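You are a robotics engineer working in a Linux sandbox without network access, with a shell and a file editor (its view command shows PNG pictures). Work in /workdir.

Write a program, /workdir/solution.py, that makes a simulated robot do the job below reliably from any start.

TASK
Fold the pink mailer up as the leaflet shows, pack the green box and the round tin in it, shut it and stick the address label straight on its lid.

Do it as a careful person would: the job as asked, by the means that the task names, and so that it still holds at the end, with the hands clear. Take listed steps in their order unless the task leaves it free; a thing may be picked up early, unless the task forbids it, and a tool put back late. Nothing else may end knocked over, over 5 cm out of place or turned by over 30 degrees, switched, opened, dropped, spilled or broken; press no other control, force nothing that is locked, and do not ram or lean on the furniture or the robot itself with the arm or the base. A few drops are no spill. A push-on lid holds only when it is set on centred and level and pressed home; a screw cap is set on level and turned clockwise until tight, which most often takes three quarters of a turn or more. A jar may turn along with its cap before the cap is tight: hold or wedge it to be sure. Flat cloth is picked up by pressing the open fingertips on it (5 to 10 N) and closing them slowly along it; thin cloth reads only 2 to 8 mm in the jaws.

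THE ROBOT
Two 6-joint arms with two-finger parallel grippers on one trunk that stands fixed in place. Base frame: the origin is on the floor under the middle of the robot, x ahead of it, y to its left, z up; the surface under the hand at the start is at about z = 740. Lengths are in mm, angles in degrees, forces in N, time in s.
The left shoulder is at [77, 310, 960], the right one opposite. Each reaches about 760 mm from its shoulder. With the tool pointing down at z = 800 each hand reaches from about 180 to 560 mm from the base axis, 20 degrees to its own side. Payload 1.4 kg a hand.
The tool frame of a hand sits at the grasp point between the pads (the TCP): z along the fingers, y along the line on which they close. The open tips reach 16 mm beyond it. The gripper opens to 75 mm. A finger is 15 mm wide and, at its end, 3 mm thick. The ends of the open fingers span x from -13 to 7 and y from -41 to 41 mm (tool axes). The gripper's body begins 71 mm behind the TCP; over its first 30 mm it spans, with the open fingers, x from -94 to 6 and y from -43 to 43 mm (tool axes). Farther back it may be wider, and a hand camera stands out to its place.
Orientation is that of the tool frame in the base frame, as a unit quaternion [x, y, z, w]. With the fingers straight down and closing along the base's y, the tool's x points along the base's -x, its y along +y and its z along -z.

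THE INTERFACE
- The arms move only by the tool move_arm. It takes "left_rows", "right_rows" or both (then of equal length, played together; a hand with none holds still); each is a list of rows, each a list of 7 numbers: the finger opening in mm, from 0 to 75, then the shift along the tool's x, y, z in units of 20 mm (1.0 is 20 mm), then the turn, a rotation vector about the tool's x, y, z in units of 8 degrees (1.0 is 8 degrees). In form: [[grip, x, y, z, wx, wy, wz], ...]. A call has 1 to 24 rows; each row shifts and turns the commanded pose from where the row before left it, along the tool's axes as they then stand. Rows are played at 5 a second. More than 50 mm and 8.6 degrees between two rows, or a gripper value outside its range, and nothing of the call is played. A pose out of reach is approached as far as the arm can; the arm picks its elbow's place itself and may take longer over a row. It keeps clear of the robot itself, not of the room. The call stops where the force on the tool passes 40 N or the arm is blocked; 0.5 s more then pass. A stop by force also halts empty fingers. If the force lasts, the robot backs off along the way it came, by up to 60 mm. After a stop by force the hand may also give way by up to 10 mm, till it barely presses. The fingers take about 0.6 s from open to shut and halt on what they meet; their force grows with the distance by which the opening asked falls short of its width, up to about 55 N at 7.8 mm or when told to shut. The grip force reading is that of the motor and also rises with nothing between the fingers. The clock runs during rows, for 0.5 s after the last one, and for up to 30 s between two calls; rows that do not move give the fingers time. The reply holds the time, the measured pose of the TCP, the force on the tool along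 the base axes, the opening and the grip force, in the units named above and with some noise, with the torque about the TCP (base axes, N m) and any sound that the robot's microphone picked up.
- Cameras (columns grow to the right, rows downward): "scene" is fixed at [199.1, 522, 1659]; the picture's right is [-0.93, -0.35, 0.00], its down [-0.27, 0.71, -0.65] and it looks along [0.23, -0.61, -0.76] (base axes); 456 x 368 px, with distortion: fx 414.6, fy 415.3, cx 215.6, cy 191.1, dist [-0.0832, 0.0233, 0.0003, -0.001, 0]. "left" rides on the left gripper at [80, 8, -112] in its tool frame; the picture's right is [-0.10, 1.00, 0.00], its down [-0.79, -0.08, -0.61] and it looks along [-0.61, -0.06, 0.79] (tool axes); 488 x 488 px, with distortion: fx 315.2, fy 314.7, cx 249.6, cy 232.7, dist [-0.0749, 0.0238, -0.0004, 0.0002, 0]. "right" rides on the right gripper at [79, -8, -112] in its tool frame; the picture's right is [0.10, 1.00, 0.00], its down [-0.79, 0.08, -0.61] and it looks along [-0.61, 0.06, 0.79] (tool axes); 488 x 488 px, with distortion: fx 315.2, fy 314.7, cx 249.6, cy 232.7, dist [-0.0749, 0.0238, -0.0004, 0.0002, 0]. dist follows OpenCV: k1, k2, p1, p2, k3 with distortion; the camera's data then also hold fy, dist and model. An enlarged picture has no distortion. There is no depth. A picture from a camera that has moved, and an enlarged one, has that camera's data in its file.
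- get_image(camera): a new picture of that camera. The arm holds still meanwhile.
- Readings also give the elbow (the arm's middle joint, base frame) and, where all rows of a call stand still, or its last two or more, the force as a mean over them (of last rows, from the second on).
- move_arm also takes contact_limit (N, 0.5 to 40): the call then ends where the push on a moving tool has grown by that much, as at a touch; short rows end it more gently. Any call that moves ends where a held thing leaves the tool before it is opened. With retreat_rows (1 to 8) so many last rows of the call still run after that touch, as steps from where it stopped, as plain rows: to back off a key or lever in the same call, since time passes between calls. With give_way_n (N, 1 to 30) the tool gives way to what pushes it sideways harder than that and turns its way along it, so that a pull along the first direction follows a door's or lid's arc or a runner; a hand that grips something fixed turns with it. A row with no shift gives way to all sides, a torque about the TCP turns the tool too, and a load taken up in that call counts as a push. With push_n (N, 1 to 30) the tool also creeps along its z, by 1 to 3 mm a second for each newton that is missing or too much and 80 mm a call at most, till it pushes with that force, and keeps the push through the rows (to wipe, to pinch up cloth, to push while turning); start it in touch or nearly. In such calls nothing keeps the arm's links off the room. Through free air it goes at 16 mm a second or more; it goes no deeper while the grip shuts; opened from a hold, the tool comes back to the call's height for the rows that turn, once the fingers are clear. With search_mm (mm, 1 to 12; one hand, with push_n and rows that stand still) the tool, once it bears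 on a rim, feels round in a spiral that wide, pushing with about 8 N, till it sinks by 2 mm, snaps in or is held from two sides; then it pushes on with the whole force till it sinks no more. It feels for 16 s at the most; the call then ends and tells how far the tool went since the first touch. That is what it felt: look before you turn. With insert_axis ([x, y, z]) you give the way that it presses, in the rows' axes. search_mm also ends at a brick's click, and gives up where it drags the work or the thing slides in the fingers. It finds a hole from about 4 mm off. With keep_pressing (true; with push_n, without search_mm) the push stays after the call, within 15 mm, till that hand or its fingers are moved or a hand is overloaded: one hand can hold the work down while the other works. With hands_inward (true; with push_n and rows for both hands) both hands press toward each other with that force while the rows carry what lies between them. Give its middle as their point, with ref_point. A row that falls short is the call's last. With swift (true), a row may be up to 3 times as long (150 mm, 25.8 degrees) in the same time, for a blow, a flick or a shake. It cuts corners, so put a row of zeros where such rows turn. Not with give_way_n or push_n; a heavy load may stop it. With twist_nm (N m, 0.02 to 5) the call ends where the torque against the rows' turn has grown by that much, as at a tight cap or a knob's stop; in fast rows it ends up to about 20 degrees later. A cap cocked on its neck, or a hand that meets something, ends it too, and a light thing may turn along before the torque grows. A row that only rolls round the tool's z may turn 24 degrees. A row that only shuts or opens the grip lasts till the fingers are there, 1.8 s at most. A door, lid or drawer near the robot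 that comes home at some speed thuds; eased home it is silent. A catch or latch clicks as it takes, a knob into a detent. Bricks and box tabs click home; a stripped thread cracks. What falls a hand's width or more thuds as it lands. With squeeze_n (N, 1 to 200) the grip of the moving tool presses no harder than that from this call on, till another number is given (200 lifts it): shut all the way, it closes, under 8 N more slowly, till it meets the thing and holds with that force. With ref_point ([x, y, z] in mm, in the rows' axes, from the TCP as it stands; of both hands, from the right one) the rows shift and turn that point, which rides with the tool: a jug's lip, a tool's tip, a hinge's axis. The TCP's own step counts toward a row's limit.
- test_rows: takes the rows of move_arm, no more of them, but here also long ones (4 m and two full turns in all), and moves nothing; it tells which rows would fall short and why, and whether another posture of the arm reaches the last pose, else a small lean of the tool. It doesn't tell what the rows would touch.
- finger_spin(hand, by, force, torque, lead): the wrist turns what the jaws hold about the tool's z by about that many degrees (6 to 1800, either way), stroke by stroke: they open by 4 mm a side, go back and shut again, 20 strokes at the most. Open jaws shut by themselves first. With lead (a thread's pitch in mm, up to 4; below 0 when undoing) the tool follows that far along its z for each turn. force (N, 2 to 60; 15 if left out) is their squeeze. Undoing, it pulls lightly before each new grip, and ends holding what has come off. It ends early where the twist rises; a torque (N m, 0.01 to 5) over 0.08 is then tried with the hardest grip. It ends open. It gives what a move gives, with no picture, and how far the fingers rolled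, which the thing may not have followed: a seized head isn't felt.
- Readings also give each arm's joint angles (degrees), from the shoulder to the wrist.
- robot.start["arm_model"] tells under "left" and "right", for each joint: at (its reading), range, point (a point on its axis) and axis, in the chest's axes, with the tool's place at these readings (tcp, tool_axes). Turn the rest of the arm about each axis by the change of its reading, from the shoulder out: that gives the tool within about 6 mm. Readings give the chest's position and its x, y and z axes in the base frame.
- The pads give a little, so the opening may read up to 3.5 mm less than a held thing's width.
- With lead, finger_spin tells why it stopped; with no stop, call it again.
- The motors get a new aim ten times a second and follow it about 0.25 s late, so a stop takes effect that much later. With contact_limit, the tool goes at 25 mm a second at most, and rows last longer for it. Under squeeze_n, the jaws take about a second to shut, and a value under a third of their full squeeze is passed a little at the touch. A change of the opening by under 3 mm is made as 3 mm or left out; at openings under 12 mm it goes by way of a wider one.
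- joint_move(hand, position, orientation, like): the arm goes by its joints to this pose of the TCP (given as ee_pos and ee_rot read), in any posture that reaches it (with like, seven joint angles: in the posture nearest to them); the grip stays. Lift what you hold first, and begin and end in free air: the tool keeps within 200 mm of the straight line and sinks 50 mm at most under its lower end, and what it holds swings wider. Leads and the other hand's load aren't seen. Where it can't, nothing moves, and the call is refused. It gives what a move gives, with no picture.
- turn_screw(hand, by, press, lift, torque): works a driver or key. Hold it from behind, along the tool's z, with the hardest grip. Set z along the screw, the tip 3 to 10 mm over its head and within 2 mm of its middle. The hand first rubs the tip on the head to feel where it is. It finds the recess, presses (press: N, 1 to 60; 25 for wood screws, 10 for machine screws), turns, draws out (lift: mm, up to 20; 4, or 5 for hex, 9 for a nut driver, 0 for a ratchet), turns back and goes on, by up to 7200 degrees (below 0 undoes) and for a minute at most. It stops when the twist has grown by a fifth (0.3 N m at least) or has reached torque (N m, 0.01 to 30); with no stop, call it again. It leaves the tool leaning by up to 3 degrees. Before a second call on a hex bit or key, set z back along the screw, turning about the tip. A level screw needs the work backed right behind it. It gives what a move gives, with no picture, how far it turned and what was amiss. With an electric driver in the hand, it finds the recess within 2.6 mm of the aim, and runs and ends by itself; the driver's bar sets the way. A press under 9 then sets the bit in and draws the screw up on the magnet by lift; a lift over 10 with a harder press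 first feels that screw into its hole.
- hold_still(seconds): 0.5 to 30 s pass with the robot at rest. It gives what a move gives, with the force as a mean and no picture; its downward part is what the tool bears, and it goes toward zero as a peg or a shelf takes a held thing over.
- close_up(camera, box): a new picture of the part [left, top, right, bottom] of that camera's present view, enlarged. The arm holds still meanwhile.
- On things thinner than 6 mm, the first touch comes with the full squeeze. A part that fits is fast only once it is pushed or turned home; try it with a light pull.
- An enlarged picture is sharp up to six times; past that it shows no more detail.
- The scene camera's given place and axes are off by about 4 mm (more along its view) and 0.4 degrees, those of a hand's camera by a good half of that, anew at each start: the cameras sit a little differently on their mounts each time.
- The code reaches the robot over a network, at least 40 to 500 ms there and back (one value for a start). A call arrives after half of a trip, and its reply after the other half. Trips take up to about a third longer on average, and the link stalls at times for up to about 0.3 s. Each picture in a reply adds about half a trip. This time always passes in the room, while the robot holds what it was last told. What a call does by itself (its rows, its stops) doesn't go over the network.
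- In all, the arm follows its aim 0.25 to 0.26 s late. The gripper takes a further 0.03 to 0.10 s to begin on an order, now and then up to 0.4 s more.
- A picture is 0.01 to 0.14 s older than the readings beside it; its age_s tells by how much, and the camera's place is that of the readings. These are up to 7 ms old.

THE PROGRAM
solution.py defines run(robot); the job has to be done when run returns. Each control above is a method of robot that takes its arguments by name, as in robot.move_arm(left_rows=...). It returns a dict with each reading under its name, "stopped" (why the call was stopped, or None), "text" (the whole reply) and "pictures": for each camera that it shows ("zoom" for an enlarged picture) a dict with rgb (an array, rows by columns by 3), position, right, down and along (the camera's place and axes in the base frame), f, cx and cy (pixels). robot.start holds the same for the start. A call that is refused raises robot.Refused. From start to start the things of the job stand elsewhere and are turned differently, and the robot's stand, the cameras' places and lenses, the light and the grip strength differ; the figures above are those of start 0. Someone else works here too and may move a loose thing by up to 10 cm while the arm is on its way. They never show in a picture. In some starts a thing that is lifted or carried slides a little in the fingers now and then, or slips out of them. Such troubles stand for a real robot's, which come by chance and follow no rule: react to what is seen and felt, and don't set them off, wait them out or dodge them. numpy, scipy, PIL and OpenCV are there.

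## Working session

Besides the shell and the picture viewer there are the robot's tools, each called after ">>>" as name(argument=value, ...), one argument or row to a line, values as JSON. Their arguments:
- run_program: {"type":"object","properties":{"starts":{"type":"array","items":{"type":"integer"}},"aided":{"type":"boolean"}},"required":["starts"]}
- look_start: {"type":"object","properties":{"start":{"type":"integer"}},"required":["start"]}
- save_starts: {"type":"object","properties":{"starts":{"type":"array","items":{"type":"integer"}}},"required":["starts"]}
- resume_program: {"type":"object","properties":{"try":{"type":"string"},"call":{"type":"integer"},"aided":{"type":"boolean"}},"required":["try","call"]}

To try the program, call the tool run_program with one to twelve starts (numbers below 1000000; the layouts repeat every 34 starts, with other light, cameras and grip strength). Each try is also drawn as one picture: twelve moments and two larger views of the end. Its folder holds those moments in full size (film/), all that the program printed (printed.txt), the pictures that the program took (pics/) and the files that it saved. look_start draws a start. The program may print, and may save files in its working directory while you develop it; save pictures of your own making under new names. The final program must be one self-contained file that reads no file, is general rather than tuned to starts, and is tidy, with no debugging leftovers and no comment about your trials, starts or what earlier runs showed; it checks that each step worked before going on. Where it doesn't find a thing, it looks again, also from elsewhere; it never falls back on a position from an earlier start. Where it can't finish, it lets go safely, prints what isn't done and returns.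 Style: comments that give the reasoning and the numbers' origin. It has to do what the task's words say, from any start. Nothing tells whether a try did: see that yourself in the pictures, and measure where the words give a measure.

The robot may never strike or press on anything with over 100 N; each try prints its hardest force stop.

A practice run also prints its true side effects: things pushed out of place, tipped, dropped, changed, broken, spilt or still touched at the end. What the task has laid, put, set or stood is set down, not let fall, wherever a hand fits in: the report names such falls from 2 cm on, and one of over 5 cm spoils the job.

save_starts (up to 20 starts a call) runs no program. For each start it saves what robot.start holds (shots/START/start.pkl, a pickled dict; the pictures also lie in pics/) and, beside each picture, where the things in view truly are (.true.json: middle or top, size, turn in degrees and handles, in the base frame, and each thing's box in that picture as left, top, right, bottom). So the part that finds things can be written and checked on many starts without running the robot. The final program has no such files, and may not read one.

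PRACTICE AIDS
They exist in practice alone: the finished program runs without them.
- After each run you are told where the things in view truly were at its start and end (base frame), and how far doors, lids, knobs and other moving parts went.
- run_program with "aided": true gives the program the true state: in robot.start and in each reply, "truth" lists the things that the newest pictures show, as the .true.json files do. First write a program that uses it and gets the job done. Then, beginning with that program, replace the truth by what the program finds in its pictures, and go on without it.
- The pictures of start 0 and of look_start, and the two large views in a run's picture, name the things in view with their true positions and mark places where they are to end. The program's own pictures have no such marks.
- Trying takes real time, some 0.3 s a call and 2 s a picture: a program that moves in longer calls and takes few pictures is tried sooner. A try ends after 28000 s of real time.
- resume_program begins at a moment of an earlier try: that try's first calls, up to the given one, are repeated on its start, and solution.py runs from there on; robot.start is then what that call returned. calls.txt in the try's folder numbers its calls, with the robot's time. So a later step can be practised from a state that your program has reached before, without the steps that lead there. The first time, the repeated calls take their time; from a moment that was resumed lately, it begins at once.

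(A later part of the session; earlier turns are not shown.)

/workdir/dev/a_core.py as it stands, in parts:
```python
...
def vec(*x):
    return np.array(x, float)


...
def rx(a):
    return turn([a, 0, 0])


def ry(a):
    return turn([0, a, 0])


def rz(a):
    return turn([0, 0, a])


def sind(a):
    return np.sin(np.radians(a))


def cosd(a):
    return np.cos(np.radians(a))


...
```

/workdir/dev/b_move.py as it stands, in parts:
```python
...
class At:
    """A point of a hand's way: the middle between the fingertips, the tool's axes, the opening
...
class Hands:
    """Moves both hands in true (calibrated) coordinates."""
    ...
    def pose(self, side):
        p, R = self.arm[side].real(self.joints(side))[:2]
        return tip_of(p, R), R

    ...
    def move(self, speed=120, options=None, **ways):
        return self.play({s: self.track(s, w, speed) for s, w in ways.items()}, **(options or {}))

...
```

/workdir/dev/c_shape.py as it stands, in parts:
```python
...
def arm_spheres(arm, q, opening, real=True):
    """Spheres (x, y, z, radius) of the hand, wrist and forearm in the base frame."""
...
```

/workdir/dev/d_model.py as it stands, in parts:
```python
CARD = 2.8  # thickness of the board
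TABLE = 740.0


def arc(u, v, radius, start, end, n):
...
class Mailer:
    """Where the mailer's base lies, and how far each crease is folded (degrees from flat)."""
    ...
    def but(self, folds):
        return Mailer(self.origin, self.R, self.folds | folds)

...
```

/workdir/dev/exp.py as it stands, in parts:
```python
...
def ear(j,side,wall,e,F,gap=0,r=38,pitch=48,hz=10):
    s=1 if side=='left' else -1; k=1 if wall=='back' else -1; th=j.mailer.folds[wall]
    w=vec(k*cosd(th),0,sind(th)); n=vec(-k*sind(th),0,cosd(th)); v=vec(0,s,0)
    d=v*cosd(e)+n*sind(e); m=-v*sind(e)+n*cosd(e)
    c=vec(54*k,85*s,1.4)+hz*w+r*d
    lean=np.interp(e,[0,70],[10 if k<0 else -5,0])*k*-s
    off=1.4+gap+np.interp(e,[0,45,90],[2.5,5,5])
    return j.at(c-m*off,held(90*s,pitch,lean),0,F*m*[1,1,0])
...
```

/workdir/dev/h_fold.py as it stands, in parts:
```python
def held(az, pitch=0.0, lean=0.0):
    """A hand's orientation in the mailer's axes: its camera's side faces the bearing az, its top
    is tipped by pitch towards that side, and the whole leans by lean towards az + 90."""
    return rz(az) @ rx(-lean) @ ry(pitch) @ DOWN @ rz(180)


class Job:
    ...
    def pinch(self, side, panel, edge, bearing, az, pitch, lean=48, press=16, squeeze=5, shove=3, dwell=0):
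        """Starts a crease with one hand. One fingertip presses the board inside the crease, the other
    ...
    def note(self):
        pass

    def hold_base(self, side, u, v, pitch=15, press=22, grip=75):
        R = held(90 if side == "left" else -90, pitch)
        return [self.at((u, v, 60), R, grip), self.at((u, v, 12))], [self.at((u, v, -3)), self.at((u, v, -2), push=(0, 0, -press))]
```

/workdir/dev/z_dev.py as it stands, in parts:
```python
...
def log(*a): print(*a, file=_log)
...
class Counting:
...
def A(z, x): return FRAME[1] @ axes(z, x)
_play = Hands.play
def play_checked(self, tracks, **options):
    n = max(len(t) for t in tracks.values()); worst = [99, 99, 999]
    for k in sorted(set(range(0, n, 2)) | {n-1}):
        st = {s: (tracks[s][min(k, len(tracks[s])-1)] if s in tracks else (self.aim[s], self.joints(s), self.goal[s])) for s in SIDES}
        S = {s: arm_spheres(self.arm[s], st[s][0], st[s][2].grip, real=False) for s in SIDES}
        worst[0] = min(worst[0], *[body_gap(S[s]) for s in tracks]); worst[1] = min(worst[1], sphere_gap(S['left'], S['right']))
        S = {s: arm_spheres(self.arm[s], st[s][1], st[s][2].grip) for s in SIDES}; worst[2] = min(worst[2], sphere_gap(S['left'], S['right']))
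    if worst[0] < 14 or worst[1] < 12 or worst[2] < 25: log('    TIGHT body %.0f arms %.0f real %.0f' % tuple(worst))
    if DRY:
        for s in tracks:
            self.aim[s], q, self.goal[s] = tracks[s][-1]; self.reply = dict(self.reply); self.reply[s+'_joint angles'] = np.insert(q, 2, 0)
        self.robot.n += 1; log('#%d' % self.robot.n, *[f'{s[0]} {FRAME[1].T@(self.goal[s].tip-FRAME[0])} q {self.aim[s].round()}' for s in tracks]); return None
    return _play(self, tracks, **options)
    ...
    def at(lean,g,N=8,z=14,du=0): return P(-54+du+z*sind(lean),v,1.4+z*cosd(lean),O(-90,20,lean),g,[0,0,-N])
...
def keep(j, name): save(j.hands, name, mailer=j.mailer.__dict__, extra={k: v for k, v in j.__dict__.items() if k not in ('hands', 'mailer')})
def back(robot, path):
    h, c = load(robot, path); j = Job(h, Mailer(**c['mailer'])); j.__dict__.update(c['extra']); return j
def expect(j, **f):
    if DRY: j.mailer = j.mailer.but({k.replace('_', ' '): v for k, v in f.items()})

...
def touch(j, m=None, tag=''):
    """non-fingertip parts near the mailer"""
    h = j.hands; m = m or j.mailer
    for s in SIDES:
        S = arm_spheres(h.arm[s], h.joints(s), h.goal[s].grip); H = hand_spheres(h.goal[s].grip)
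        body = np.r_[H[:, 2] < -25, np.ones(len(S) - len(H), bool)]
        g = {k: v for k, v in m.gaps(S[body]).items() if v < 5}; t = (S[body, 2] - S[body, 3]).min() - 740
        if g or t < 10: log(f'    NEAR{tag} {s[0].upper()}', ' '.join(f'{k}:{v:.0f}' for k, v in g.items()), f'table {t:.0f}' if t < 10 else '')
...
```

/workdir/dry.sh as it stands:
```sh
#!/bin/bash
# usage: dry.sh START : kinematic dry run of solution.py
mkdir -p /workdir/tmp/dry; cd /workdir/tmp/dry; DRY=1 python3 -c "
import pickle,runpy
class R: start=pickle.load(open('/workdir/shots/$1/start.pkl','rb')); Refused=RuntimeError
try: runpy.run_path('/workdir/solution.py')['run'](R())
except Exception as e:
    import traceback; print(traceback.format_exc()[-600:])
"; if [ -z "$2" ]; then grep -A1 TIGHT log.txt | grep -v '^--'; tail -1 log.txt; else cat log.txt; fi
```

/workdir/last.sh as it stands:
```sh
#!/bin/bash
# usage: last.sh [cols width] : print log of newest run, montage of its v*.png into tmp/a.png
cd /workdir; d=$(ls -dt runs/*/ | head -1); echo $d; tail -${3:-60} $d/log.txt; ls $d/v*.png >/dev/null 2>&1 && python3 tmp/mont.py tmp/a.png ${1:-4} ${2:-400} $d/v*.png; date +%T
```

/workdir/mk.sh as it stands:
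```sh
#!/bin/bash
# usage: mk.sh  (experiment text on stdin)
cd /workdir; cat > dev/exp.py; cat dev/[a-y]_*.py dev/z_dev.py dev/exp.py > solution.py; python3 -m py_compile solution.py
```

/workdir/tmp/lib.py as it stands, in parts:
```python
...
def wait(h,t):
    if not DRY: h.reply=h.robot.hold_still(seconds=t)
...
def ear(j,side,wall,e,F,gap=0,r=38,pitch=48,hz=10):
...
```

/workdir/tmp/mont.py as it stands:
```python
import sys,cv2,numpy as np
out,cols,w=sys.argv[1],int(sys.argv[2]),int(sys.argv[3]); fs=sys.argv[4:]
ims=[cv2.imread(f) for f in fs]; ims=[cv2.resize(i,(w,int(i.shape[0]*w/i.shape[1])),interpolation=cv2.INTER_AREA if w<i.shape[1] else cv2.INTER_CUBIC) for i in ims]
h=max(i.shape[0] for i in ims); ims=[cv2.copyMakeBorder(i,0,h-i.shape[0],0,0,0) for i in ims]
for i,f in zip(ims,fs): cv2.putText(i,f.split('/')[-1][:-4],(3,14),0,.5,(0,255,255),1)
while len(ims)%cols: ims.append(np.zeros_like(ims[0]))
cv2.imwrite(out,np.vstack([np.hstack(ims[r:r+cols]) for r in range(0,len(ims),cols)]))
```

```bash
cd /workdir && cat >> dev/c_shape.py <<'E'


class Block:
    """An upright box: middle of its footprint, bearing of its first side, and size from the table up."""

    def __init__(self, centre, yaw, size):
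        self.centre, self.yaw, self.size = vec(*centre[:2], TABLE), yaw, np.array(size, float)

    def gap(self, spheres):
        d = np.abs((spheres[:, :3] - self.centre) @ rz(self.yaw)) - self.size * [0.5, 0.5, 1]
        return (np.linalg.norm(np.maximum(d, 0), axis=1) + np.minimum(d.max(1), 0) - spheres[:, 3]).min()
E
python3 - <<'E'
s=open('/workdir/dev/z_dev.py').read()
s=s.replace("    if worst[0] < 14","""    for k in sorted(set(range(0, n, 2)) | {n-1}):
        for s in tracks:
            t = tracks[s][min(k, len(tracks[s])-1)]; S = arm_spheres(self.arm[s], t[1], t[2].grip)
            for name, b in OBST.items(): near[name] = min(near.get(name, 99), b.gap(S))
    if any(v < 10 for v in near.values()): log('    TIGHT', *[f'{k} {v:.0f}' for k, v in near.items() if v < 10])
    if worst[0] < 14""").replace("worst = [99, 99, 999]","worst = [99, 99, 999]; near = {}")
s=s.replace("_play = Hands.play","""TABLE = 740.0
OBST = {'feeder': Block(vec(443,-295,0)+rz(-103)@[0,43,0], -103, (118,120,76)), 'label': Block((443,-295), -103, (60,80,76))}
_play = Hands.play""")
open('/workdir/dev/z_dev.py','w').write(s)
E
cat >> tmp/lib.py <<'E'
def carry(j,to,yaw=0,side='right',v=-30):
    h=j.hands; R=held(-90 if side=='right' else 90,15)
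    h.move(**{side:[j.at((-58,v,85),R,30),j.at((-57,v,22))]}); h.move(**{side:[j.at((-54,v,22),grip=20)]+[j.at((-54,v,22),grip=0)]*2})
    return lambda: (setattr(j,'mailer',Mailer(vec(*to,740),rz(yaw),j.mailer.folds)), h.move(**{side:[j.at((-54,v,23),R,0)]*3},speed=80), h.move(**{side:[j.at((-54,v,22),R,30),j.at((-57,v,85))]}))
def unhold(j,side):
    h=j.hands; p,R=h.pose(side); h.move(**{side:[At(p+[0,0,3]),At(p-25*R[:,2]+[0,0,10]),At(p-110*R[:,2]+[0,0,20])]})
def hold(j,side,u=0,v=55,pitch=35,grip=60):
    h=j.hands; s=1 if side=='left' else -1; R=held(90*s,pitch); a,b=j.hold_base(side,u,v*s,pitch=pitch,grip=grip)
    h.move(**{side:[j.at(vec(u,v*s,20)-100*R[:,2],R,grip),j.at((u,v*s,14))]}); h.move(**{side:b},speed=40)
E
cat tmp/lib.py - <<'E' | ./mk.sh
def one(j,wall,pitch):
        h=j.hands; n='right '+wall+' ear'
        w=ear(j,'right',wall,0,0,gap=9,pitch=pitch); out=j.mailer.R@vec(0,-45,25)
        h.move(right=[At(w.tip+out+[0,0,50],w.R,0),At(w.tip+out),w]); j.note()
        for es in ((0,15,30,45),(60,75,90),(105,120,135,145)):
            h.move(right=[ear(j,'right',wall,e,np.interp(e,[0,40,135],[0.5,1.5,2.5]),pitch=pitch) for e in es],speed=60); log('cmd',es[-1]); j.note(**{n:min(es[-1],135)})
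        wait(h,8)
        h.move(right=[ear(j,'right',wall,e,0,pitch=pitch) for e in (120,100,80,65)]+[j.at((0,-140,45)),j.at((-20,-140,100))],speed=80); expect(j,**{n:78}); j.look(); keep(j,wall)
def run(robot):
    j=back(robot,'041_start5/s1'); h=j.hands
    one(j,'front',35)
    go=carry(j,(310,-35),v=-50); unhold(j,'left'); go(); j.look(); hold(j,'left'); j.look(); keep(j,'moved')
    h.move(right=[j.at((-30,-150,110),held(-90,40),0)])
    one(j,'back',48)
E
./dry.sh 5 all | cut -c1-200 
```

```text
#84 r [ -68.3 -123.     9.3] q [ 13.   9. 160. -10.  63. -75.]
#85 r [ -33.5 -116.4   14.7] q [ 12.  15. 145.   3.  60. -77.]
cmd 45
#86 r [-18.  -91.4  17.2] q [ 16.  20. 137.   9.  59. -72.]
cmd 90
#87 r [-28.8 -57.5  15.5] q [ 23.  20. 139.   5.  60. -63.]
cmd 145
    NEAR R right front ear:4 
#88 r [ -20. -140.  100.] q [  5.   4. 131.  37.  60. -84.]
SAVED front call 88
#89 r [-57. -50.  22.] q [ 38.  19. 132.  17.  83. -51.]
#90 r [-54. -50.  22.] q [ 38.  19. 131.  17.  83. -52.]
    TIGHT body 99 arms 3 real 29
#91 l [ 18.9 134.7 101.5] q [ 27.  18. 117.  19.  52. -54.]
#92 r [-101.8   -7.6   23. ] q [ 51.  18. 133.  15.  85. -41.]
#93 r [-104.8   -7.7   85. ] q [ 51.   8. 128.  30.  85. -41.]
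    TIGHT body 90 arms 8 real 27
#94 l [ 0. 55. 14.] q [ 43.  24. 132.  -7.  65. -38.]
    TIGHT body 46 arms 11 real 32
#95 l [ 0. 55. -2.] q [ 43.  33. 136.  -1.  70. -38.]
SAVED moved call 95
#96 r [ -30. -150.  110.] q [ 12.  -7. 142.  35.  55. -78.]
    TIGHT label 3
#97 r [  69.9 -123.     4.9] q [ 10.  30. 132.   1.  48. -79.]
#98 r [  38.1 -116.4   20. ] q [ 12.  24. 137.   4.  46. -76.]
cmd 45
#99 r [ 24.  -91.4  26.7] q [ 18.  22. 139.  -1.  47. -68.]
cmd 90
#100 r [ 33.9 -57.5  22. ] q [ 23.  25. 135.  -9.  51. -61.]
cmd 145
#101 r [ -20. -140.  100.] q [  8.  -2. 143.  28.  47. -81.]
SAVED back call 101
```

>>> resume_program(
  try="runs/041_start5",
  call=83,
  aided=true,
)

```text
start 5: the program ran to its end; ended at 228 s after 32 calls; force stops 0; side effects: mo mailer is still touched; picture: runs/042_start5/film.png
truly, at the start (base frame, mm): pink mailer middle [338.0, -79.0, 741.0], turned -88.0 degrees; green box middle [502.0, 187.0, 749.0], turned -137.0 degrees; pink mailer inside top [342.0, -79.0, 743.0], turned -88.0 degrees; round tin middle [325.0, 218.0, 748.0], turned -100.0 degrees; address label middle [443.0, -295.0, 815.0], turned -103.0 degrees; pink mailer left front ear middle [252.0, 26.0, 741.0], turned to -0.0 degrees (shut 90.0, open 0.0); pink mailer left wall top middle [332.0, 70.0, 741.0], turned to 0.0 degrees (shut 90.0, open 0.0); pink mailer left inner wall middle [331.0, 102.0, 741.0], turned to 0.0 degrees (shut 90.0, open 0.0); pink mailer left outer wall middle [333.0, 38.0, 741.0], turned to -0.0 degrees (shut 90.0, open 0.0); pink mailer right front ear middle [260.0, -191.0, 741.0], turned to -0.0 degrees (shut 90.0, open 0.0); pink mailer right outer wall middle [342.0, -197.0, 741.0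], turned to -0.0 degrees (shut 90.0, open 0.0); pink mailer front wall middle [255.0, -82.0, 741.0], turned to 0.0 degrees (shut 90.0, open 0.0); pink mailer right wall top middle [343.0, -229.0, 741.0], turned to 0.0 degrees (shut 90.0, open 0.0); pink mailer left back ear middle [415.0, 32.0, 741.0], turned to 0.0 degrees (shut 90.0, open 0.0); pink mailer right inner wall middle [344.0, -261.0, 741.0], turned to 0.0 degrees (shut 90.0, open 0.0); pink mailer right back ear middle [423.0, -185.0, 741.0], turned to 0.0 degrees (shut 90.0, open 0.0)
truly, at the end (base frame, mm): pink mailer middle [316.0, -36.0, 741.0], turned -90.0 degrees; pink mailer inside top [320.0, -36.0, 743.0], turned -90.0 degrees; round tin middle [325.0, 218.0, 748.0], turned -100.0 degrees; address label middle [443.0, -295.0, 815.0], turned -103.0 degrees; pink mailer left outer wall middle [316.0, 81.0, 742.0], turned to 0.6 degrees (shut 90.0, open 0.0); pink mailer left front ear middle [257.0, 72.0, 769.0], turned to -1.3 degrees (shut 90.0, open 0.0); pink mailer left back ear middle [382.0, 73.0, 766.0], turned to 4.4 degrees (shut 90.0, open 0.0); pink mailer left wall top middle [316.0, 114.0, 742.0], turned to 0.9 degrees (shut 90.0, open 0.0); pink mailer front wall middle [258.0, -36.0, 770.0], turned to 81.1 degrees (shut 90.0, open 0.0); pink mailer back wall middle [384.0, -36.0, 767.0], turned to 60.2 degrees (shut 90.0, open 0.0); pink mailer right front ear middle [262.0, -144.0, 770.0], turned to 11.0 degrees (shut 90.0, open 0.0); pink mailer right wall top middle [316.0, -186.0, 742.0], turned to 1.1 degrees (shut 90.0, open 0.0); pink mailer right inner wall middle [316.0, -218.0, 743.0], turned to 0.9 degrees (shut 90.0, open 0.0); pink mailer left inner wall middle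 [316.0, 146.0, 743.0], turned to 0.4 degrees (shut 90.0, open 0.0); pink mailer right outer wall middle [316.0, -154.0, 742.0], turned to 0.1 degrees (shut 90.0, open 0.0); pink mailer right back ear middle [363.0, -122.0, 777.0], turned to 86.5 degrees (shut 90.0, open 0.0)
truly, parts that move: pink mailer left front ear turns from 90 (shut) to 0 (open) degrees: -0 at the start, -3.8 to 1.3 on the way, -1.3 at the end; pink mailer left wall top turns from 90 (shut) to 0 (open) degrees: 0 at the start, 0 to 1 on the way, 0.9 at the end; pink mailer left inner wall turns from 90 (shut) to 0 (open) degrees: 0 at the start, 0 to 0.5 on the way, 0.4 at the end; pink mailer left outer wall turns from 90 (shut) to 0 (open) degrees: -0 at the start, -0 to 2.4 on the way, 0.6 at the end; pink mailer right front ear turns from 90 (shut) to 0 (open) degrees: -0 at the start, -3.8 to 29.1 on the way, 11 at the end; pink mailer right outer wall turns from 90 (shut) to 0 (open) degrees: -0 at the start, -7.6 to 0.3 on the way, 0.1 at the end; pink mailer front wall turns from 90 (shut) to 0 (open) degrees: 0 at the start, 0 to 136.5 on the way, 81.1 at the end; pink mailer right wall top turns from 90 (shut) to 0 (open) degrees: 0 at the start, 0 to 5.3 on the way, 1.1 at the end
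```

```bash
cd /workdir && ./last.sh 5 320 200 | cut -c1-150
```

```text
runs/042_start5/
#84 172.9 R at [ -64.2 -121.5   10.2] d [4.  1.5 1. ] r [ 0.2 -0.7  0.1] F [ 0.6 -1.1  2.5] 
#85   >> M[358.0, -81.0, 741.0] -2.0 tilt 0 Lbe=4 B=65 Lt=1 Lfe=-1 F=81
#86 174.4 R at [ -39.3 -117.8   13.6] d [-5.8 -1.4 -1.2] r [-0.5  0.8  0.4] F [-5.7 -2.   0.8] 
cmd 45
#87   >> M[358.0, -81.0, 742.0] -2.0 tilt 0 Rfe=29 Lbe=4 B=65 Lt=1 Lfe=-1 F=96 Rbe=-1
#88 175.8 R at [ -41.8 -107.2   12.9] d [-23.8 -15.8  -4.3] r [-3.2  4.9 -1.2] F [-8.9 -8.2  6.2] 
cmd 90
#89   >> M[358.0, -80.0, 744.0] -2.0 tilt 2 Rfe=29 Ro=-8 Lbe=4 Lo=2 Rt=5 B=65 Lfe=-1 Lt=1 F=107 Rbe=-1
#90 177.6 R at [-52.3 -93.4  10.9] d [-23.5 -35.8  -4.5] r [-6.9  6.  -3.6] F [ -1.7 -16.4  11. ] 
cmd 145
#91   >> M[359.0, -79.0, 744.0] -2.0 tilt 2 Rfe=26 Lbe=4 Lo=2 Ro=-6 Rt=5 Lfe=-2 B=65 Lt=1 Ri=1 F=107 Lw=4
    NEAR R front:2 right front ear:4 
#93 189.7 R at [ -19.5 -138.2   98.4] d [ 0.5  1.8 -1.6] r [ 0.1 -0.1  0.4] F [-0.1  1.3 -1.5] 
#94   >> M[363.0, -79.0, 741.0] 0.0 tilt 0 Lbe=4 Lo=1 B=65 Lt=1 Lfe=-1 Rfe=11 F=81 Rt=1 Lw=4 Ri=1
SAVED front call 94
    TIGHT body 99 arms 63 real 25
#95 192.1 R at [-55.3 -46.1  24.9] d [1.7 3.9 2.9] r [ 0.2 -0.6  0.4] F [-1.1 -0.4  1.9] w 30.0 g 0.0 
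#96 193.5 R at [-53.7 -47.7  22.4] d [0.3 2.3 0.4] r [ 0.1 -0.5  0.4] F [-2.  -1.   0.2] w 2.1 g 51.2 
    TIGHT body 99 arms 3 real 27
#97 197.2 L at [ 19.8 135.3  99. ] d [ 0.1  2.1 -3.2] r [0.2 1.9 0.6] F [-0.5 -0.8 -1.5] w 38.4 g 0.0 
#98 199.2 R at [-103.2   -3.3   22.9] d [ 3.8  2.7 -0.1] r [ 0.1 -0.7  0.3] F [1.  0.4 0.2] w 2.1 g 51.1 
#99 200.6 R at [-110.1   -7.4   82.7] d [-0.1 -1.4 -2.3] r [-0.4 -0.2  0.4] F [ 1.3 -0.3 -1.9] w 30.2 g 0.1 
#100   >> M[314.0, -36.0, 741.0] 0.0 tilt 0 Lw=4 Lbe=4 F=81 Rfe=11 Lo=1 B=65 tuck=-1 Lt=1 Rt=1
    TIGHT body 94 arms 7 real 25
#101 203.2 L at [-0.7 57.4 17.6] d [-0.7  2.4  3.6] r [0.1 1.2 0.3] F [-0.7  2.6  1.5] w 60.1 g 0.0 
#102 206.3 L at [-3.7 56.2  1.5] d [-3.7  1.2  3.5] r [ 0.5  1.6 -0.3] F [-2.3 -0.7 22.3] w 60.1 g 0.1 
#103   >> M[315.0, -37.0, 741.0] 0.0 tilt 0 Lfe=-1 Lbe=4 Lt=1 F=81 Rfe=11 B=65 Lw=4 Rt=1
SAVED moved call 103
#104 208.1 R at [ -30.  -149.2  110.1] d [0.  0.8 0.1] r [-0.3 -0.3  0.1] F [-1.1  0.2 -1.4] 
    TIGHT label -2
#105 211.0 R at [  84.1 -134.    10.5] d [ 14.1 -11.    5.5] r [-1.5 -2.2 -1.9] F [ 1.4 -7.   5.7] 
#106   >> M[315.0, -37.0, 742.0] 0.0 tilt 0 Rbe=-12 Lfe=-1 Lbe=4 Rt=1 Lt=1 F=81 Ri=1 B=61
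    TIGHT label 6
#107 212.6 R at [  63.1 -132.1   22.5] d [ 25.1 -15.7   2.6] r [-3.  -4.6 -2.2] F [ 2.8 -8.9  3.8] 
cmd 45
#108   >> M[315.0, -37.0, 741.0] 0.0 tilt 0 Rbe=17 Rt=1 Lfe=-1 Ri=1 Lbe=4 Lt=1 F=81 B=60
#109 214.0 R at [ 30.9 -87.6  34.9] d [7.  3.8 8.3] r [-0.  -2.5  0.8] F [-0.1 -1.7  3.6] 
cmd 90
#110   >> M[316.0, -36.0, 741.0] 0.0 tilt 0 Rbe=92 Rt=1 Lfe=-1 Lbe=4 Rfe=11 Lt=1 F=81 B=59 Ri=1
#111 215.6 R at [ 45.1 -52.6  30. ] d [11.3  5.   8. ] r [ 1.3 -3.1  0.8] F [-3.6 -2.   1.4] 
cmd 145
#112   >> M[316.0, -36.0, 741.0] 0.0 tilt 0 Rbe=146 B=59 Lfe=-1 Lbe=4 Lt=1 F=81 Rt=1 Rfe=11
#114 227.7 R at [ -22.1 -139.    99.5] d [-2.1  1.  -0.5] r [-0.2 -0.2  0.2] F [ 1.   1.  -2.2] 
#115   >> M[316.0, -36.0, 741.0] 0.0 tilt 0 Lfe=-1 Lbe=4 Lt=1 F=81 B=60 Rfe=11 Rt=1 Ri=1 Rbe=86
SAVED back call 115
14:53:20
```

View /workdir/tmp/a.png

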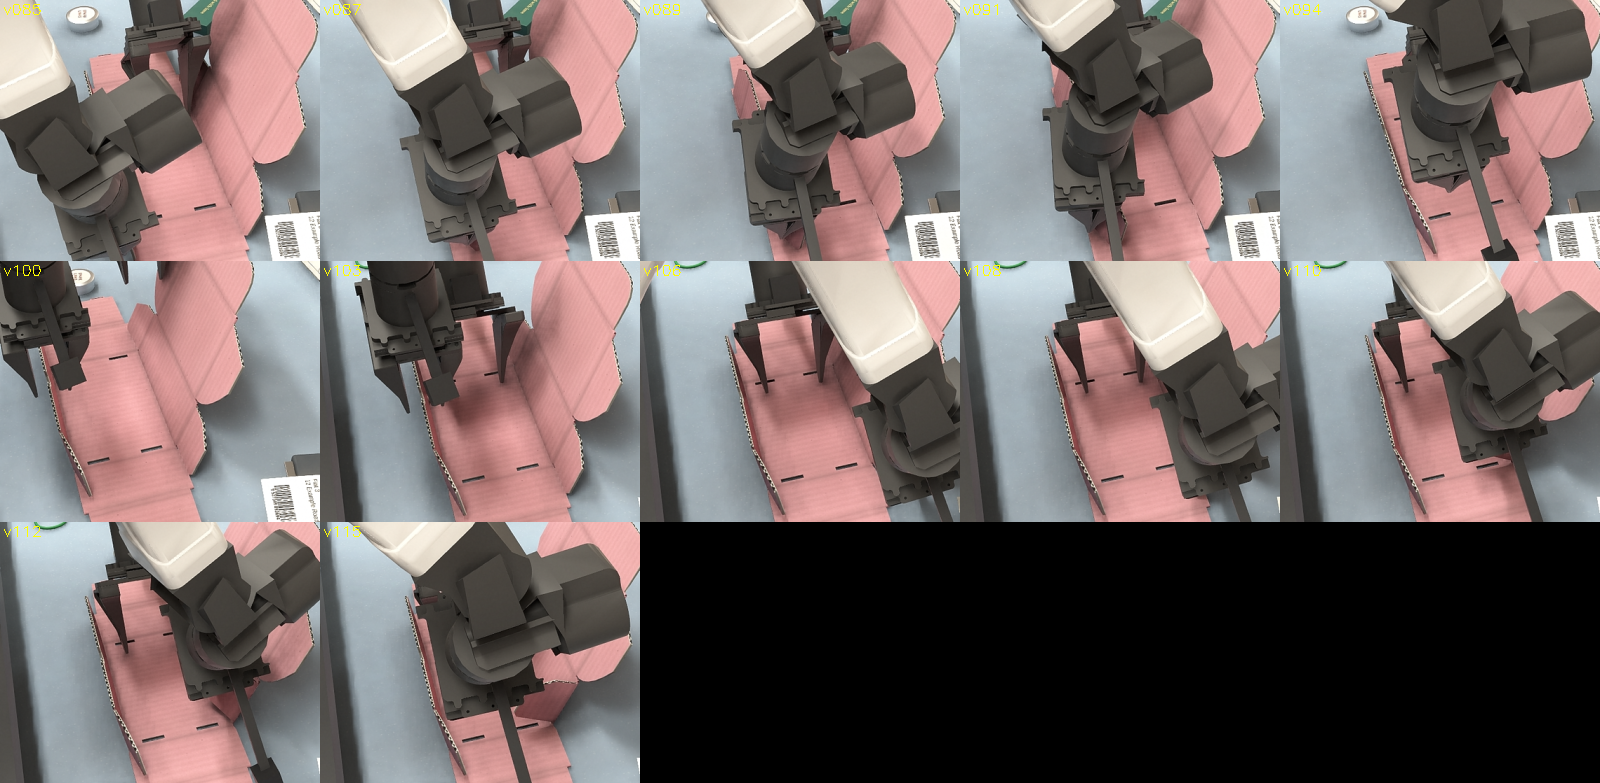

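```bash
cd /workdir && cat >> tmp/lib.py <<'E'
def earg(j,e,g,th=85,r=30,hz=22,F=0,out=0,side='right'):
    s=1 if side=='left' else -1
    Q=ry(th-90); d=vec(sind(e),s*cosd(e),0); m=vec(cosd(e),-s*sind(e),0)
    return j.at(vec(-54,85*s,1.4)+Q@(r*d+[0,0,hz+out]),Q@held(-s*(90+e)),g,F*Q@m)
def jaw(j,side,v,z,lean,g,u=0,pitch=5,F=(0,0),az=180):
    """outer fingertip at (v,z); lean outward"""
    s=1 if side=='left' else -1; y=vec(0,-s*cosd(lean),sind(lean))
    return j.at(vec(u,s*v,z)+y*g/2,rx(-s*lean)@held(180+s*(180-az),pitch),g,(0,-s*F[0],F[1]))
E
cat tmp/lib.py - <<'E' | ./mk.sh
def run(robot):
    j=back(robot,'042_start5/back'); h=j.hands
    h.move(right=[j.at((-30,-150,120),held(-130,10),45),j.at((-30,-140,110),held(180,0),45),earg(j,32,45,out=55),earg(j,32,45)]); j.note()
    h.move(right=[earg(j,32,20),earg(j,32,0),earg(j,32,0)]+[earg(j,e,0,F=e/60) for e in range(40,151,10)],speed=80); j.note(right_front_ear=145)
    wait(h,8)
    h.move(right=[earg(j,e,0) for e in range(140,84,-10)]+[earg(j,85,24)]*2+[earg(j,85,24,out=60)],speed=80); expect(j,right_front_ear=86); j.look(); keep(j,'s0')
    h.move(right=[j.at((0,-172,100),held(180,5),75)])
    for k in range(3):
        ok=j.pinch('right','right top',(5,-209.4),-90,180,5,lean=50); expect(j,right_inner=24); j.look(); log('caught',ok)
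        if ok: break
    keep(j,'s1')
    if not ok: return
    S=lambda v,z,f=0,lean=40,g=0,az=160: jaw(j,'right',v,z,lean,g,F=(f,0),az=az,u=-5)
    h.move(right=[S(222,70,lean=20),S(222,20),S(220,4)]); j.note()
    h.move(right=[S(195,5,1),S(170,18,2),S(140,40,2.5)],speed=60); j.note(right_outer=40)
    h.move(right=[S(112,52,3,az=170),S(93,56,3,az=180)],speed=60); j.note(right_outer=88); keep(j,'s2')
    S=lambda v,z,lean,g,f=(0,0): jaw(j,'right',v,z,lean,g,F=f,u=0)
    h.move(right=[S(91,57,38,20,(3,0)),S(91,56,35,45,(3,0))],speed=40); j.note(right_top=30,right_inner=30)
    h.move(right=[S(91,42,15,46,(3,-2))],speed=40); j.note(right_top=50,right_inner=50)
    h.move(right=[S(91,32,0,38,(1,-3))],speed=40); j.note(right_top=68,right_inner=68)
    h.move(right=[S(91,24,0,26,(0,-3)),S(90,20,0,18,(0,-2))],speed=40); j.note(right_top=85,right_inner=85); keep(j,'s3')
    h.move(right=[S(90,18,0,10,(0,-2))]+[j.at((0,-85,18),grip=0,push=(0,0,-3))]*3,speed=40); j.note(); keep(j,'s4')
    h.move(right=[j.at((0,-85,18),grip=40)]*3+[j.at((0,-85,90))]); j.look()
E
./dry.sh 5 all | cut -c1-200 
```

```text
#116 r [ -40.1 -110.4   24.7] q [ 31.  13. 140.  20.  97.  86.]
    TIGHT body 31 arms 12 real -8
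#117 r [-41.  -59.   24.6] q [ 52.  27. 119.  29.  96. -11.]
    TIGHT body 29 arms 15 real -4
#118 r [-31.4 -87.6  85.7] q [ 38.  13. 121.  39.  97.  40.]
SAVED s0 call 118
#119 r [   0. -172.  100.] q [ 21.  10. 122.  41.  96.  18.]
    TIGHT label 8
#120 r [   5.  -177.4   10.8] q [ 18.  23. 130.  19.  93.  15.]
    TIGHT label 4
#121 r [   5.  -172.4   -1.2] q [ 20.  26. 130.  13.  87.  18.]
    TIGHT label 5
#122 r [   5.  -172.4   -1.2] q [ 20.  28. 131.  14.  95.  17.]
    TIGHT label 10
#123 r [   5.  -172.4   -1.2] q [ 20.  28. 131.  14.  95.  17.]
    TIGHT body 37 arms 23 real 4
#124 r [   5.  -157.9   25.3] q [ 43.  52.  96.  48. 124.  50.]
    NEAR R back:0 lid:-1 right front ear:4 right back ear:-11 right wing:-2 
    TIGHT label 5
    TIGHT body 38 arms 23 real 4
#125 r [   5.  -177.4   60. ] q [ 19.  15. 127.  31.  94.  16.]
caught False
    TIGHT label 9
#126 r [   5.  -171.8   10.8] q [ 19.  23. 130.  19.  93.  16.]
    TIGHT label 5
#127 r [   5.  -166.8   -1.2] q [ 21.  26. 130.  13.  87.  19.]
    TIGHT label 6
#128 r [   5.  -166.8   -1.2] q [ 21.  29. 131.  15.  95.  18.]
#129 r [   5.  -166.8   -1.2] q [ 21.  29. 131.  15.  95.  18.]
    TIGHT body 37 arms 13 real -5
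#130 r [   5.  -148.2   21.4] q [ 44.  54.  93.  50. 123.  52.]
    NEAR R back:-4 lid:-4 right front ear:3 right back ear:-10 right wing:-3 
    TIGHT label 6
    TIGHT body 37 arms 13 real -5
#131 r [   5.  -171.8   60. ] q [ 20.  15. 126.  31.  94.  17.]
caught False
    TIGHT label 9
#132 r [   5.  -171.8   10.8] q [ 19.  23. 130.  19.  93.  16.]
    TIGHT label 5
#133 r [   5.  -166.8   -1.2] q [ 21.  26. 130.  13.  87.  19.]
    TIGHT label 6
#134 r [   5.  -166.8   -1.2] q [ 21.  29. 131.  15.  95.  18.]
#135 r [   5.  -166.8   -1.2] q [ 21.  29. 131.  15.  95.  18.]
    TIGHT body 37 arms 13 real -5
#136 r [   5.  -148.2   21.4] q [ 44.  54.  93.  50. 123.  52.]
    NEAR R back:-4 lid:-4 right front ear:3 right back ear:-10 right wing:-3 
    TIGHT label 6
    TIGHT body 37 arms 13 real -5
#137 r [   5.  -171.8   60. ] q [ 20.  15. 126.  31.  94.  17.]
caught False
SAVED s1 call 137
```

```bash
cd /workdir && sed -i 's/Q@held(-s\*(90+e)),g/Q@held(-s*(90+e),18),g/' tmp/lib.py dev/exp.py && sed -i "s/(5,-209.4),-90,180,5,lean=50); expect(j,right_inner=24)/(-25,-209.4),-90,180,3,lean=32); expect(j,right_inner=16)/; s/if ok: break/if ok or DRY: ok=True; break/; s/j.at((0,-172,100),held(180,5),75)/j.at((-25,-172,100),held(180,5),75)/; s/earg(j,32/earg(j,28/g" dev/exp.py && cp dev/exp.py tmp/e.py && ./mk.sh < tmp/e.py && ./dry.sh 5 all | cut -c1-200
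```

```text
#116 r [ -41.9 -111.5   24.5] q [ 45.  15. 137.  27. 115. 105.]
    TIGHT body -15 arms 49 real 23
#117 r [-41.  -59.   24.6] q [ 49.  14. 140.   3.  92. -14.]
    NEAR R front:3 right front ear:4 
    TIGHT body -17 arms 52 real 23
#118 r [-31.4 -87.6  85.7] q [ 46.   3. 134.  25. 112.  46.]
SAVED s0 call 118
#119 r [ -25. -172.  100.] q [ 23.   5. 128.  41.  96.  20.]
#120 r [ -25.  -177.4   10.8] q [ 20.  20. 136.  19.  93.  17.]
#121 r [ -25.  -172.4   -1.2] q [ 22.  23. 135.  12.  86.  20.]
#122 r [ -25.  -172.4   -1.2] q [ 22.  25. 136.  13.  94.  19.]
#123 r [ -25.  -172.4   -1.2] q [ 22.  25. 136.  13.  94.  19.]
#124 r [ -25.  -165.6   18.4] q [ 39.  36. 117.  33. 114.  40.]
#125 r [ -25.  -177.4   60. ] q [ 20.  11. 132.  32.  94.  17.]
caught False
SAVED s1 call 125
    TIGHT label -2
#126 r [  -5. -220.    4.] q [-14.  35. 131.  19.  56.   2.]
    TIGHT label -1
#127 r [  -5. -140.   40.] q [  3.  23. 138.  10.  54.  24.]
    NEAR R right inner:-7 
#128 r [ -5. -93.  56.] q [ 14.  18. 138.   4.  55.  19.]
SAVED s2 call 128
#129 r [  0.  -72.6  68.9] q [ 20.  16. 133.   9.  61.  24.]
#130 r [  0.  -68.8  48. ] q [ 31.  20. 125.  19.  82.  30.]
#131 r [  0. -72.  32.] q [ 37.  28. 116.  29.  97.  34.]
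#132 r [  0. -81.  20.] q [ 36.  29. 118.  27.  97.  33.]
    NEAR R right back ear:4 right outer:1 right top:1 
SAVED s3 call 132
#133 r [  0. -85.  18.] q [ 35.  29. 119.  26.  97.  32.]
    NEAR R right back ear:-1 right outer:-3 right top:-3 right inner:-2 
SAVED s4 call 133
#134 r [  0. -85.  90.] q [ 35.  19. 113.  42.  97.  32.]
```

```bash
cd /workdir && python3 - <<'E'
s=open('tmp/e.py').read()
a=s.index("    h.move(right=[j.at((-30,-150,120)"); b=s.index("    h.move(right=[j.at((-25,-172,100)")
new='''    wall='front'; n='right front ear'; E=lambda e,F,gap=0: ear(j,'right',wall,e,F,gap=gap,pitch=46,hz=9)
    w=E(8,0,gap=9); out=j.mailer.R@vec(0,-35,25)
    h.move(right=[At(w.tip+out+[0,0,50],w.R,0),At(w.tip+out),w]); j.note()
    for es in ((15,30,45),(60,75,90),(105,120,135,145)):
        h.move(right=[E(e,np.interp(e,[0,40,135],[0.5,1.5,2])) for e in es],speed=60); log('cmd',es[-1]); j.note(**{n:es[-1]})
    wait(h,8)
    h.move(right=[E(e,0) for e in (120,100,80,65)]+[j.at((0,-140,45)),j.at((-20,-140,100))],speed=80); expect(j,**{n:85}); j.look(); keep(j,'s0')
'''
s=s[:a]+new+s[b:]
s=s.replace("[10 if k<0 else -5,0]","[24 if k<0 else -5,0]").replace("np.interp(e,[0,70]","np.interp(e,[30,85]").replace("az=az,u=-5)","az=az,u=-15)")
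open('tmp/e.py','w').write(s)
E
./mk.sh < tmp/e.py && ./dry.sh 5 all | cut -c1-200
```

```text
r/solution.py", line 717, in run
    h.move(right=[At(w.tip+out+[0,0,50],w.R,0),At(w.tip+out),w]); j.note()
    ~~~~~~^^^^^^^^^^^^^^^^^^^^^^^^^^^^^^^^^^^^^^^^^^^^^^^^^^^^^^
  File "/workdir/solution.py", line 240, in move
    return self.play({s: self.track(s, w, speed) for s, w in ways.items()}, **(options or {}))
                         ~~~~~~~~~~^^^^^^^^^^^^^
  File "/workdir/solution.py", line 207, in track
    raise Failed(f"the {side} arm cannot reach {np.round(at.tip)} ({np.round(q)})")
<run_path>.Failed: the right arm cannot reach [ 253. -195.  807.] ([  7. -25. 175.  -1.  51. -84.])
```

```bash
cd /workdir && cat >> tmp/lib.py <<'E'
def onwall(j,side,th=88,g=0,v=45,hz=20,pitch=30,press=0,out=0):
    s=1 if side=='left' else -1; R=ry(th-90)@held(90*s,pitch)
    return j.at(vec(-54,v*s,1.4)+ry(th-90)@[0,0,hz]-out*R[:,2],R,g,(0,0,-press))
def grab(j,side,th=88,**k):
    h=j.hands; h.move(**{side:[onwall(j,side,84,30,out=75,**k),onwall(j,side,84,30,**k)]})
    h.move(**{side:[onwall(j,side,84,20,**k),onwall(j,side,84,0,**k),onwall(j,side,th,0,press=5,**k)]},options=dict(squeeze_n=200))
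E
python3 - <<'E'
s=open('tmp/e.py').read()
s=s[s.index('def run'):]
s=s.replace("    wall='front';","    unhold(j,'left'); grab(j,'left'); j.mailer=j.mailer.but({'front':88}); j.look()\n    wall='front';").replace("pitch=46,hz=9","pitch=25,hz=14")
open('tmp/e.py','w').write(s)
E
sed -i 's/\[10 if k<0 else -5,0\]/[5 if k<0 else -5,0]/' tmp/lib.py; cat tmp/lib.py tmp/e.py | ./mk.sh && ./dry.sh 5 all | cut -c1-200 | grep -A1 -v "^#"
```

```text
    NEAR L front:-1 
#120 r [ -32.2 -116.4   16.2] q [ 31.  12. 145.   3.  73. -60.]
cmd 45
    NEAR L front:-1 
#121 r [-16.5 -91.4  16.7] q [ 33.  17. 138.   7.  72. -57.]
cmd 90
    NEAR L front:-1 
    TIGHT body 80 arms -0 real 10
#122 r [-27.5 -57.5  16.3] q [ 41.  19. 136.   7.  73. -49.]
cmd 145
    NEAR L front:-1 
    NEAR R right front ear:4 
    TIGHT body 88 arms 6 real 18
#123 r [ -20. -140.  100.] q [ 24.  -2. 135.  34.  71. -67.]
SAVED s0 call 123
#124 r [ -25. -172.  100.] q [ 23.   5. 128.  41.  96.  20.]
--
    NEAR L front:-1 
#130 r [ -25.  -177.4   60. ] q [ 20.  11. 132.  32.  94.  17.]
caught False
SAVED s1 call 130
    TIGHT label 5
#131 r [ -15. -220.    4.] q [-15.  34. 134.  18.  56.   1.]
    NEAR L front:-1 
    TIGHT label 6
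#132 r [ -15. -140.   40.] q [  3.  22. 140.   9.  54.  24.]
    NEAR L front:-1 
    NEAR R right inner:-7 
#133 r [-15. -93.  56.] q [ 15.  17. 140.   3.  55.  19.]
    NEAR L front:-1 
SAVED s2 call 133
#134 r [  0.  -72.6  68.9] q [ 20.  16. 133.   9.  61.  24.]
    NEAR L front:-1 
#135 r [  0.  -68.8  48. ] q [ 31.  20. 125.  19.  82.  30.]
    NEAR L front:-1 
#136 r [  0. -72.  32.] q [ 37.  28. 116.  29.  97.  34.]
    NEAR L front:-1 
#137 r [  0. -81.  20.] q [ 36.  29. 118.  27.  97.  33.]
    NEAR L front:-1 
    NEAR R right back ear:4 right outer:1 right top:1 
SAVED s3 call 137
#138 r [  0. -85.  18.] q [ 35.  29. 119.  26.  97.  32.]
    NEAR L front:-1 
    NEAR R right back ear:-1 right outer:-3 right top:-3 right inner:-2 
SAVED s4 call 138
#139 r [  0. -85.  90.] q [ 35.  19. 113.  42.  97.  32.]
```

```bash
cd /workdir && sed -i 's/v=45,hz=20,pitch=30,press=0/v=58,hz=20,pitch=38,press=0/' tmp/lib.py; sed -i 's/pitch=25,hz=14/pitch=32,hz=14/' tmp/e.py; sed -i "s/g = {k: v for k, v in m.gaps(S\[body\]).items() if v < 5}/g = {k: v for k, v in m.gaps(S[body]).items() if v < 2 and not (k == 'front' and v > -3 and h.goal[s].grip < 3)}/" dev/z_dev.py; cat tmp/lib.py tmp/e.py | ./mk.sh && ./dry.sh 5
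```

```text
    TIGHT label 5
#131 r [ -15. -220.    4.] q [-15.  34. 134.  18.  56.   1.]
    TIGHT label 6
#132 r [ -15. -140.   40.] q [  3.  22. 140.   9.  54.  24.]
#139 r [  0. -85.  90.] q [ 35.  19. 113.  42.  97.  32.]
```

>>> resume_program(
  try="runs/042_start5",
  call=115,
  aided=true,
)

```text
start 5: the program ran to its end; ended at 293 s after 42 calls; force stops 0; side effects: mo mailer front is still touched; picture: runs/043_start5/film.png
truly, at the start (base frame, mm): pink mailer middle [338.0, -79.0, 741.0], turned -88.0 degrees; green box middle [502.0, 187.0, 749.0], turned -137.0 degrees; pink mailer inside top [342.0, -79.0, 743.0], turned -88.0 degrees; round tin middle [325.0, 218.0, 748.0], turned -100.0 degrees; address label middle [443.0, -295.0, 815.0], turned -103.0 degrees; pink mailer left front ear middle [252.0, 26.0, 741.0], turned to -0.0 degrees (shut 90.0, open 0.0); pink mailer left wall top middle [332.0, 70.0, 741.0], turned to 0.0 degrees (shut 90.0, open 0.0); pink mailer left inner wall middle [331.0, 102.0, 741.0], turned to 0.0 degrees (shut 90.0, open 0.0); pink mailer left outer wall middle [333.0, 38.0, 741.0], turned to -0.0 degrees (shut 90.0, open 0.0); pink mailer right front ear middle [260.0, -191.0, 741.0], turned to -0.0 degrees (shut 90.0, open 0.0); pink mailer right outer wall middle [342.0, -197.0, 741.0], turned to -0.0 degrees (shut 90.0, open 0.0); pink mailer front wall middle [255.0, -82.0, 741.0], turned to 0.0 degrees (shut 90.0, open 0.0); pink mailer right wall top middle [343.0, -229.0, 741.0], turned to 0.0 degrees (shut 90.0, open 0.0); pink mailer left back ear middle [415.0, 32.0, 741.0], turned to 0.0 degrees (shut 90.0, open 0.0); pink mailer right inner wall middle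 [344.0, -261.0, 741.0], turned to 0.0 degrees (shut 90.0, open 0.0); pink mailer right back ear middle [423.0, -185.0, 741.0], turned to 0.0 degrees (shut 90.0, open 0.0)
truly, at the end (base frame, mm): pink mailer middle [317.0, -22.0, 742.0], turned -87.0 degrees; green box middle [502.0, 187.0, 749.0], turned -137.0 degrees; pink mailer inside top [321.0, -22.0, 743.0], turned -87.0 degrees; round tin middle [324.0, 224.0, 749.0], turned -104.0 degrees; address label middle [443.0, -295.0, 815.0], turned -103.0 degrees; pink mailer left front ear middle [257.0, 84.0, 769.0], turned to -1.2 degrees (shut 90.0, open 0.0); pink mailer front wall middle [263.0, -25.0, 770.0], turned to 90.1 degrees (shut 90.0, open 0.0); pink mailer right front ear middle [291.0, -110.0, 769.0], turned to 86.5 degrees (shut 90.0, open 0.0); pink mailer left outer wall middle [311.0, 95.0, 742.0], turned to 0.3 degrees (shut 90.0, open 0.0); pink mailer right back ear middle [367.0, -107.0, 777.0], turned to 84.0 degrees (shut 90.0, open 0.0); pink mailer left wall top middle [309.0, 128.0, 742.0], turned to 0.8 degrees (shut 90.0, open 0.0); pink mailer right outer wall middle [323.0, -139.0, 742.0], turned to 0.0 degrees (shut 90.0, open 0.0); pink mailer right inner wall middle [326.0, -195.0, 762.0], turned to 45.2 degrees (shut 90.0, open 0.0); pink mailer right lid wing middle [427.0, -115.0, 840.0], turned to 0.0 degrees (shut 90.0, open 0.0); pink mailer right wall top middle [325.0, -172.0, 742.0], turned to 0.3 degrees (shut 90.0, open 0.0); pink mailer left back ear middle [376.0, 90.0, 767.0], turned to 4.5 degrees (shut 90.0, open 0.0)
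truly, parts that move: pink mailer left front ear turns from 90 (shut) to 0 (open) degrees: -0 at the start, -1.5 to -0 on the way, -1.2 at the end; pink mailer left wall top turns from 90 (shut) to 0 (open) degrees: 0 at the start, 0 to 1 on the way, 0.8 at the end; pink mailer left inner wall turns from 90 (shut) to 0 (open) degrees: 0 at the start, 0 to 0.4 on the way, 0.4 at the end; pink mailer left outer wall turns from 90 (shut) to 0 (open) degrees: -0 at the start, -0 to 2.4 on the way, 0.3 at the end; pink mailer right front ear turns from 90 (shut) to 0 (open) degrees: -0 at the start, -1.3 to 160.5 on the way, 86.5 at the end; pink mailer right outer wall turns from 90 (shut) to 0 (open) degrees: -0 at the start, -7.6 to 0.1 on the way, 0 at the end; pink mailer front wall turns from 90 (shut) to 0 (open) degrees: 0 at the start, 0 to 107.1 on the way, 90.1 at the end; pink mailer right wall top turns from 90 (shut) to 0 (open) degrees: 0 at the start, 0 to 15.1 on the way, 0.3 at the end
```

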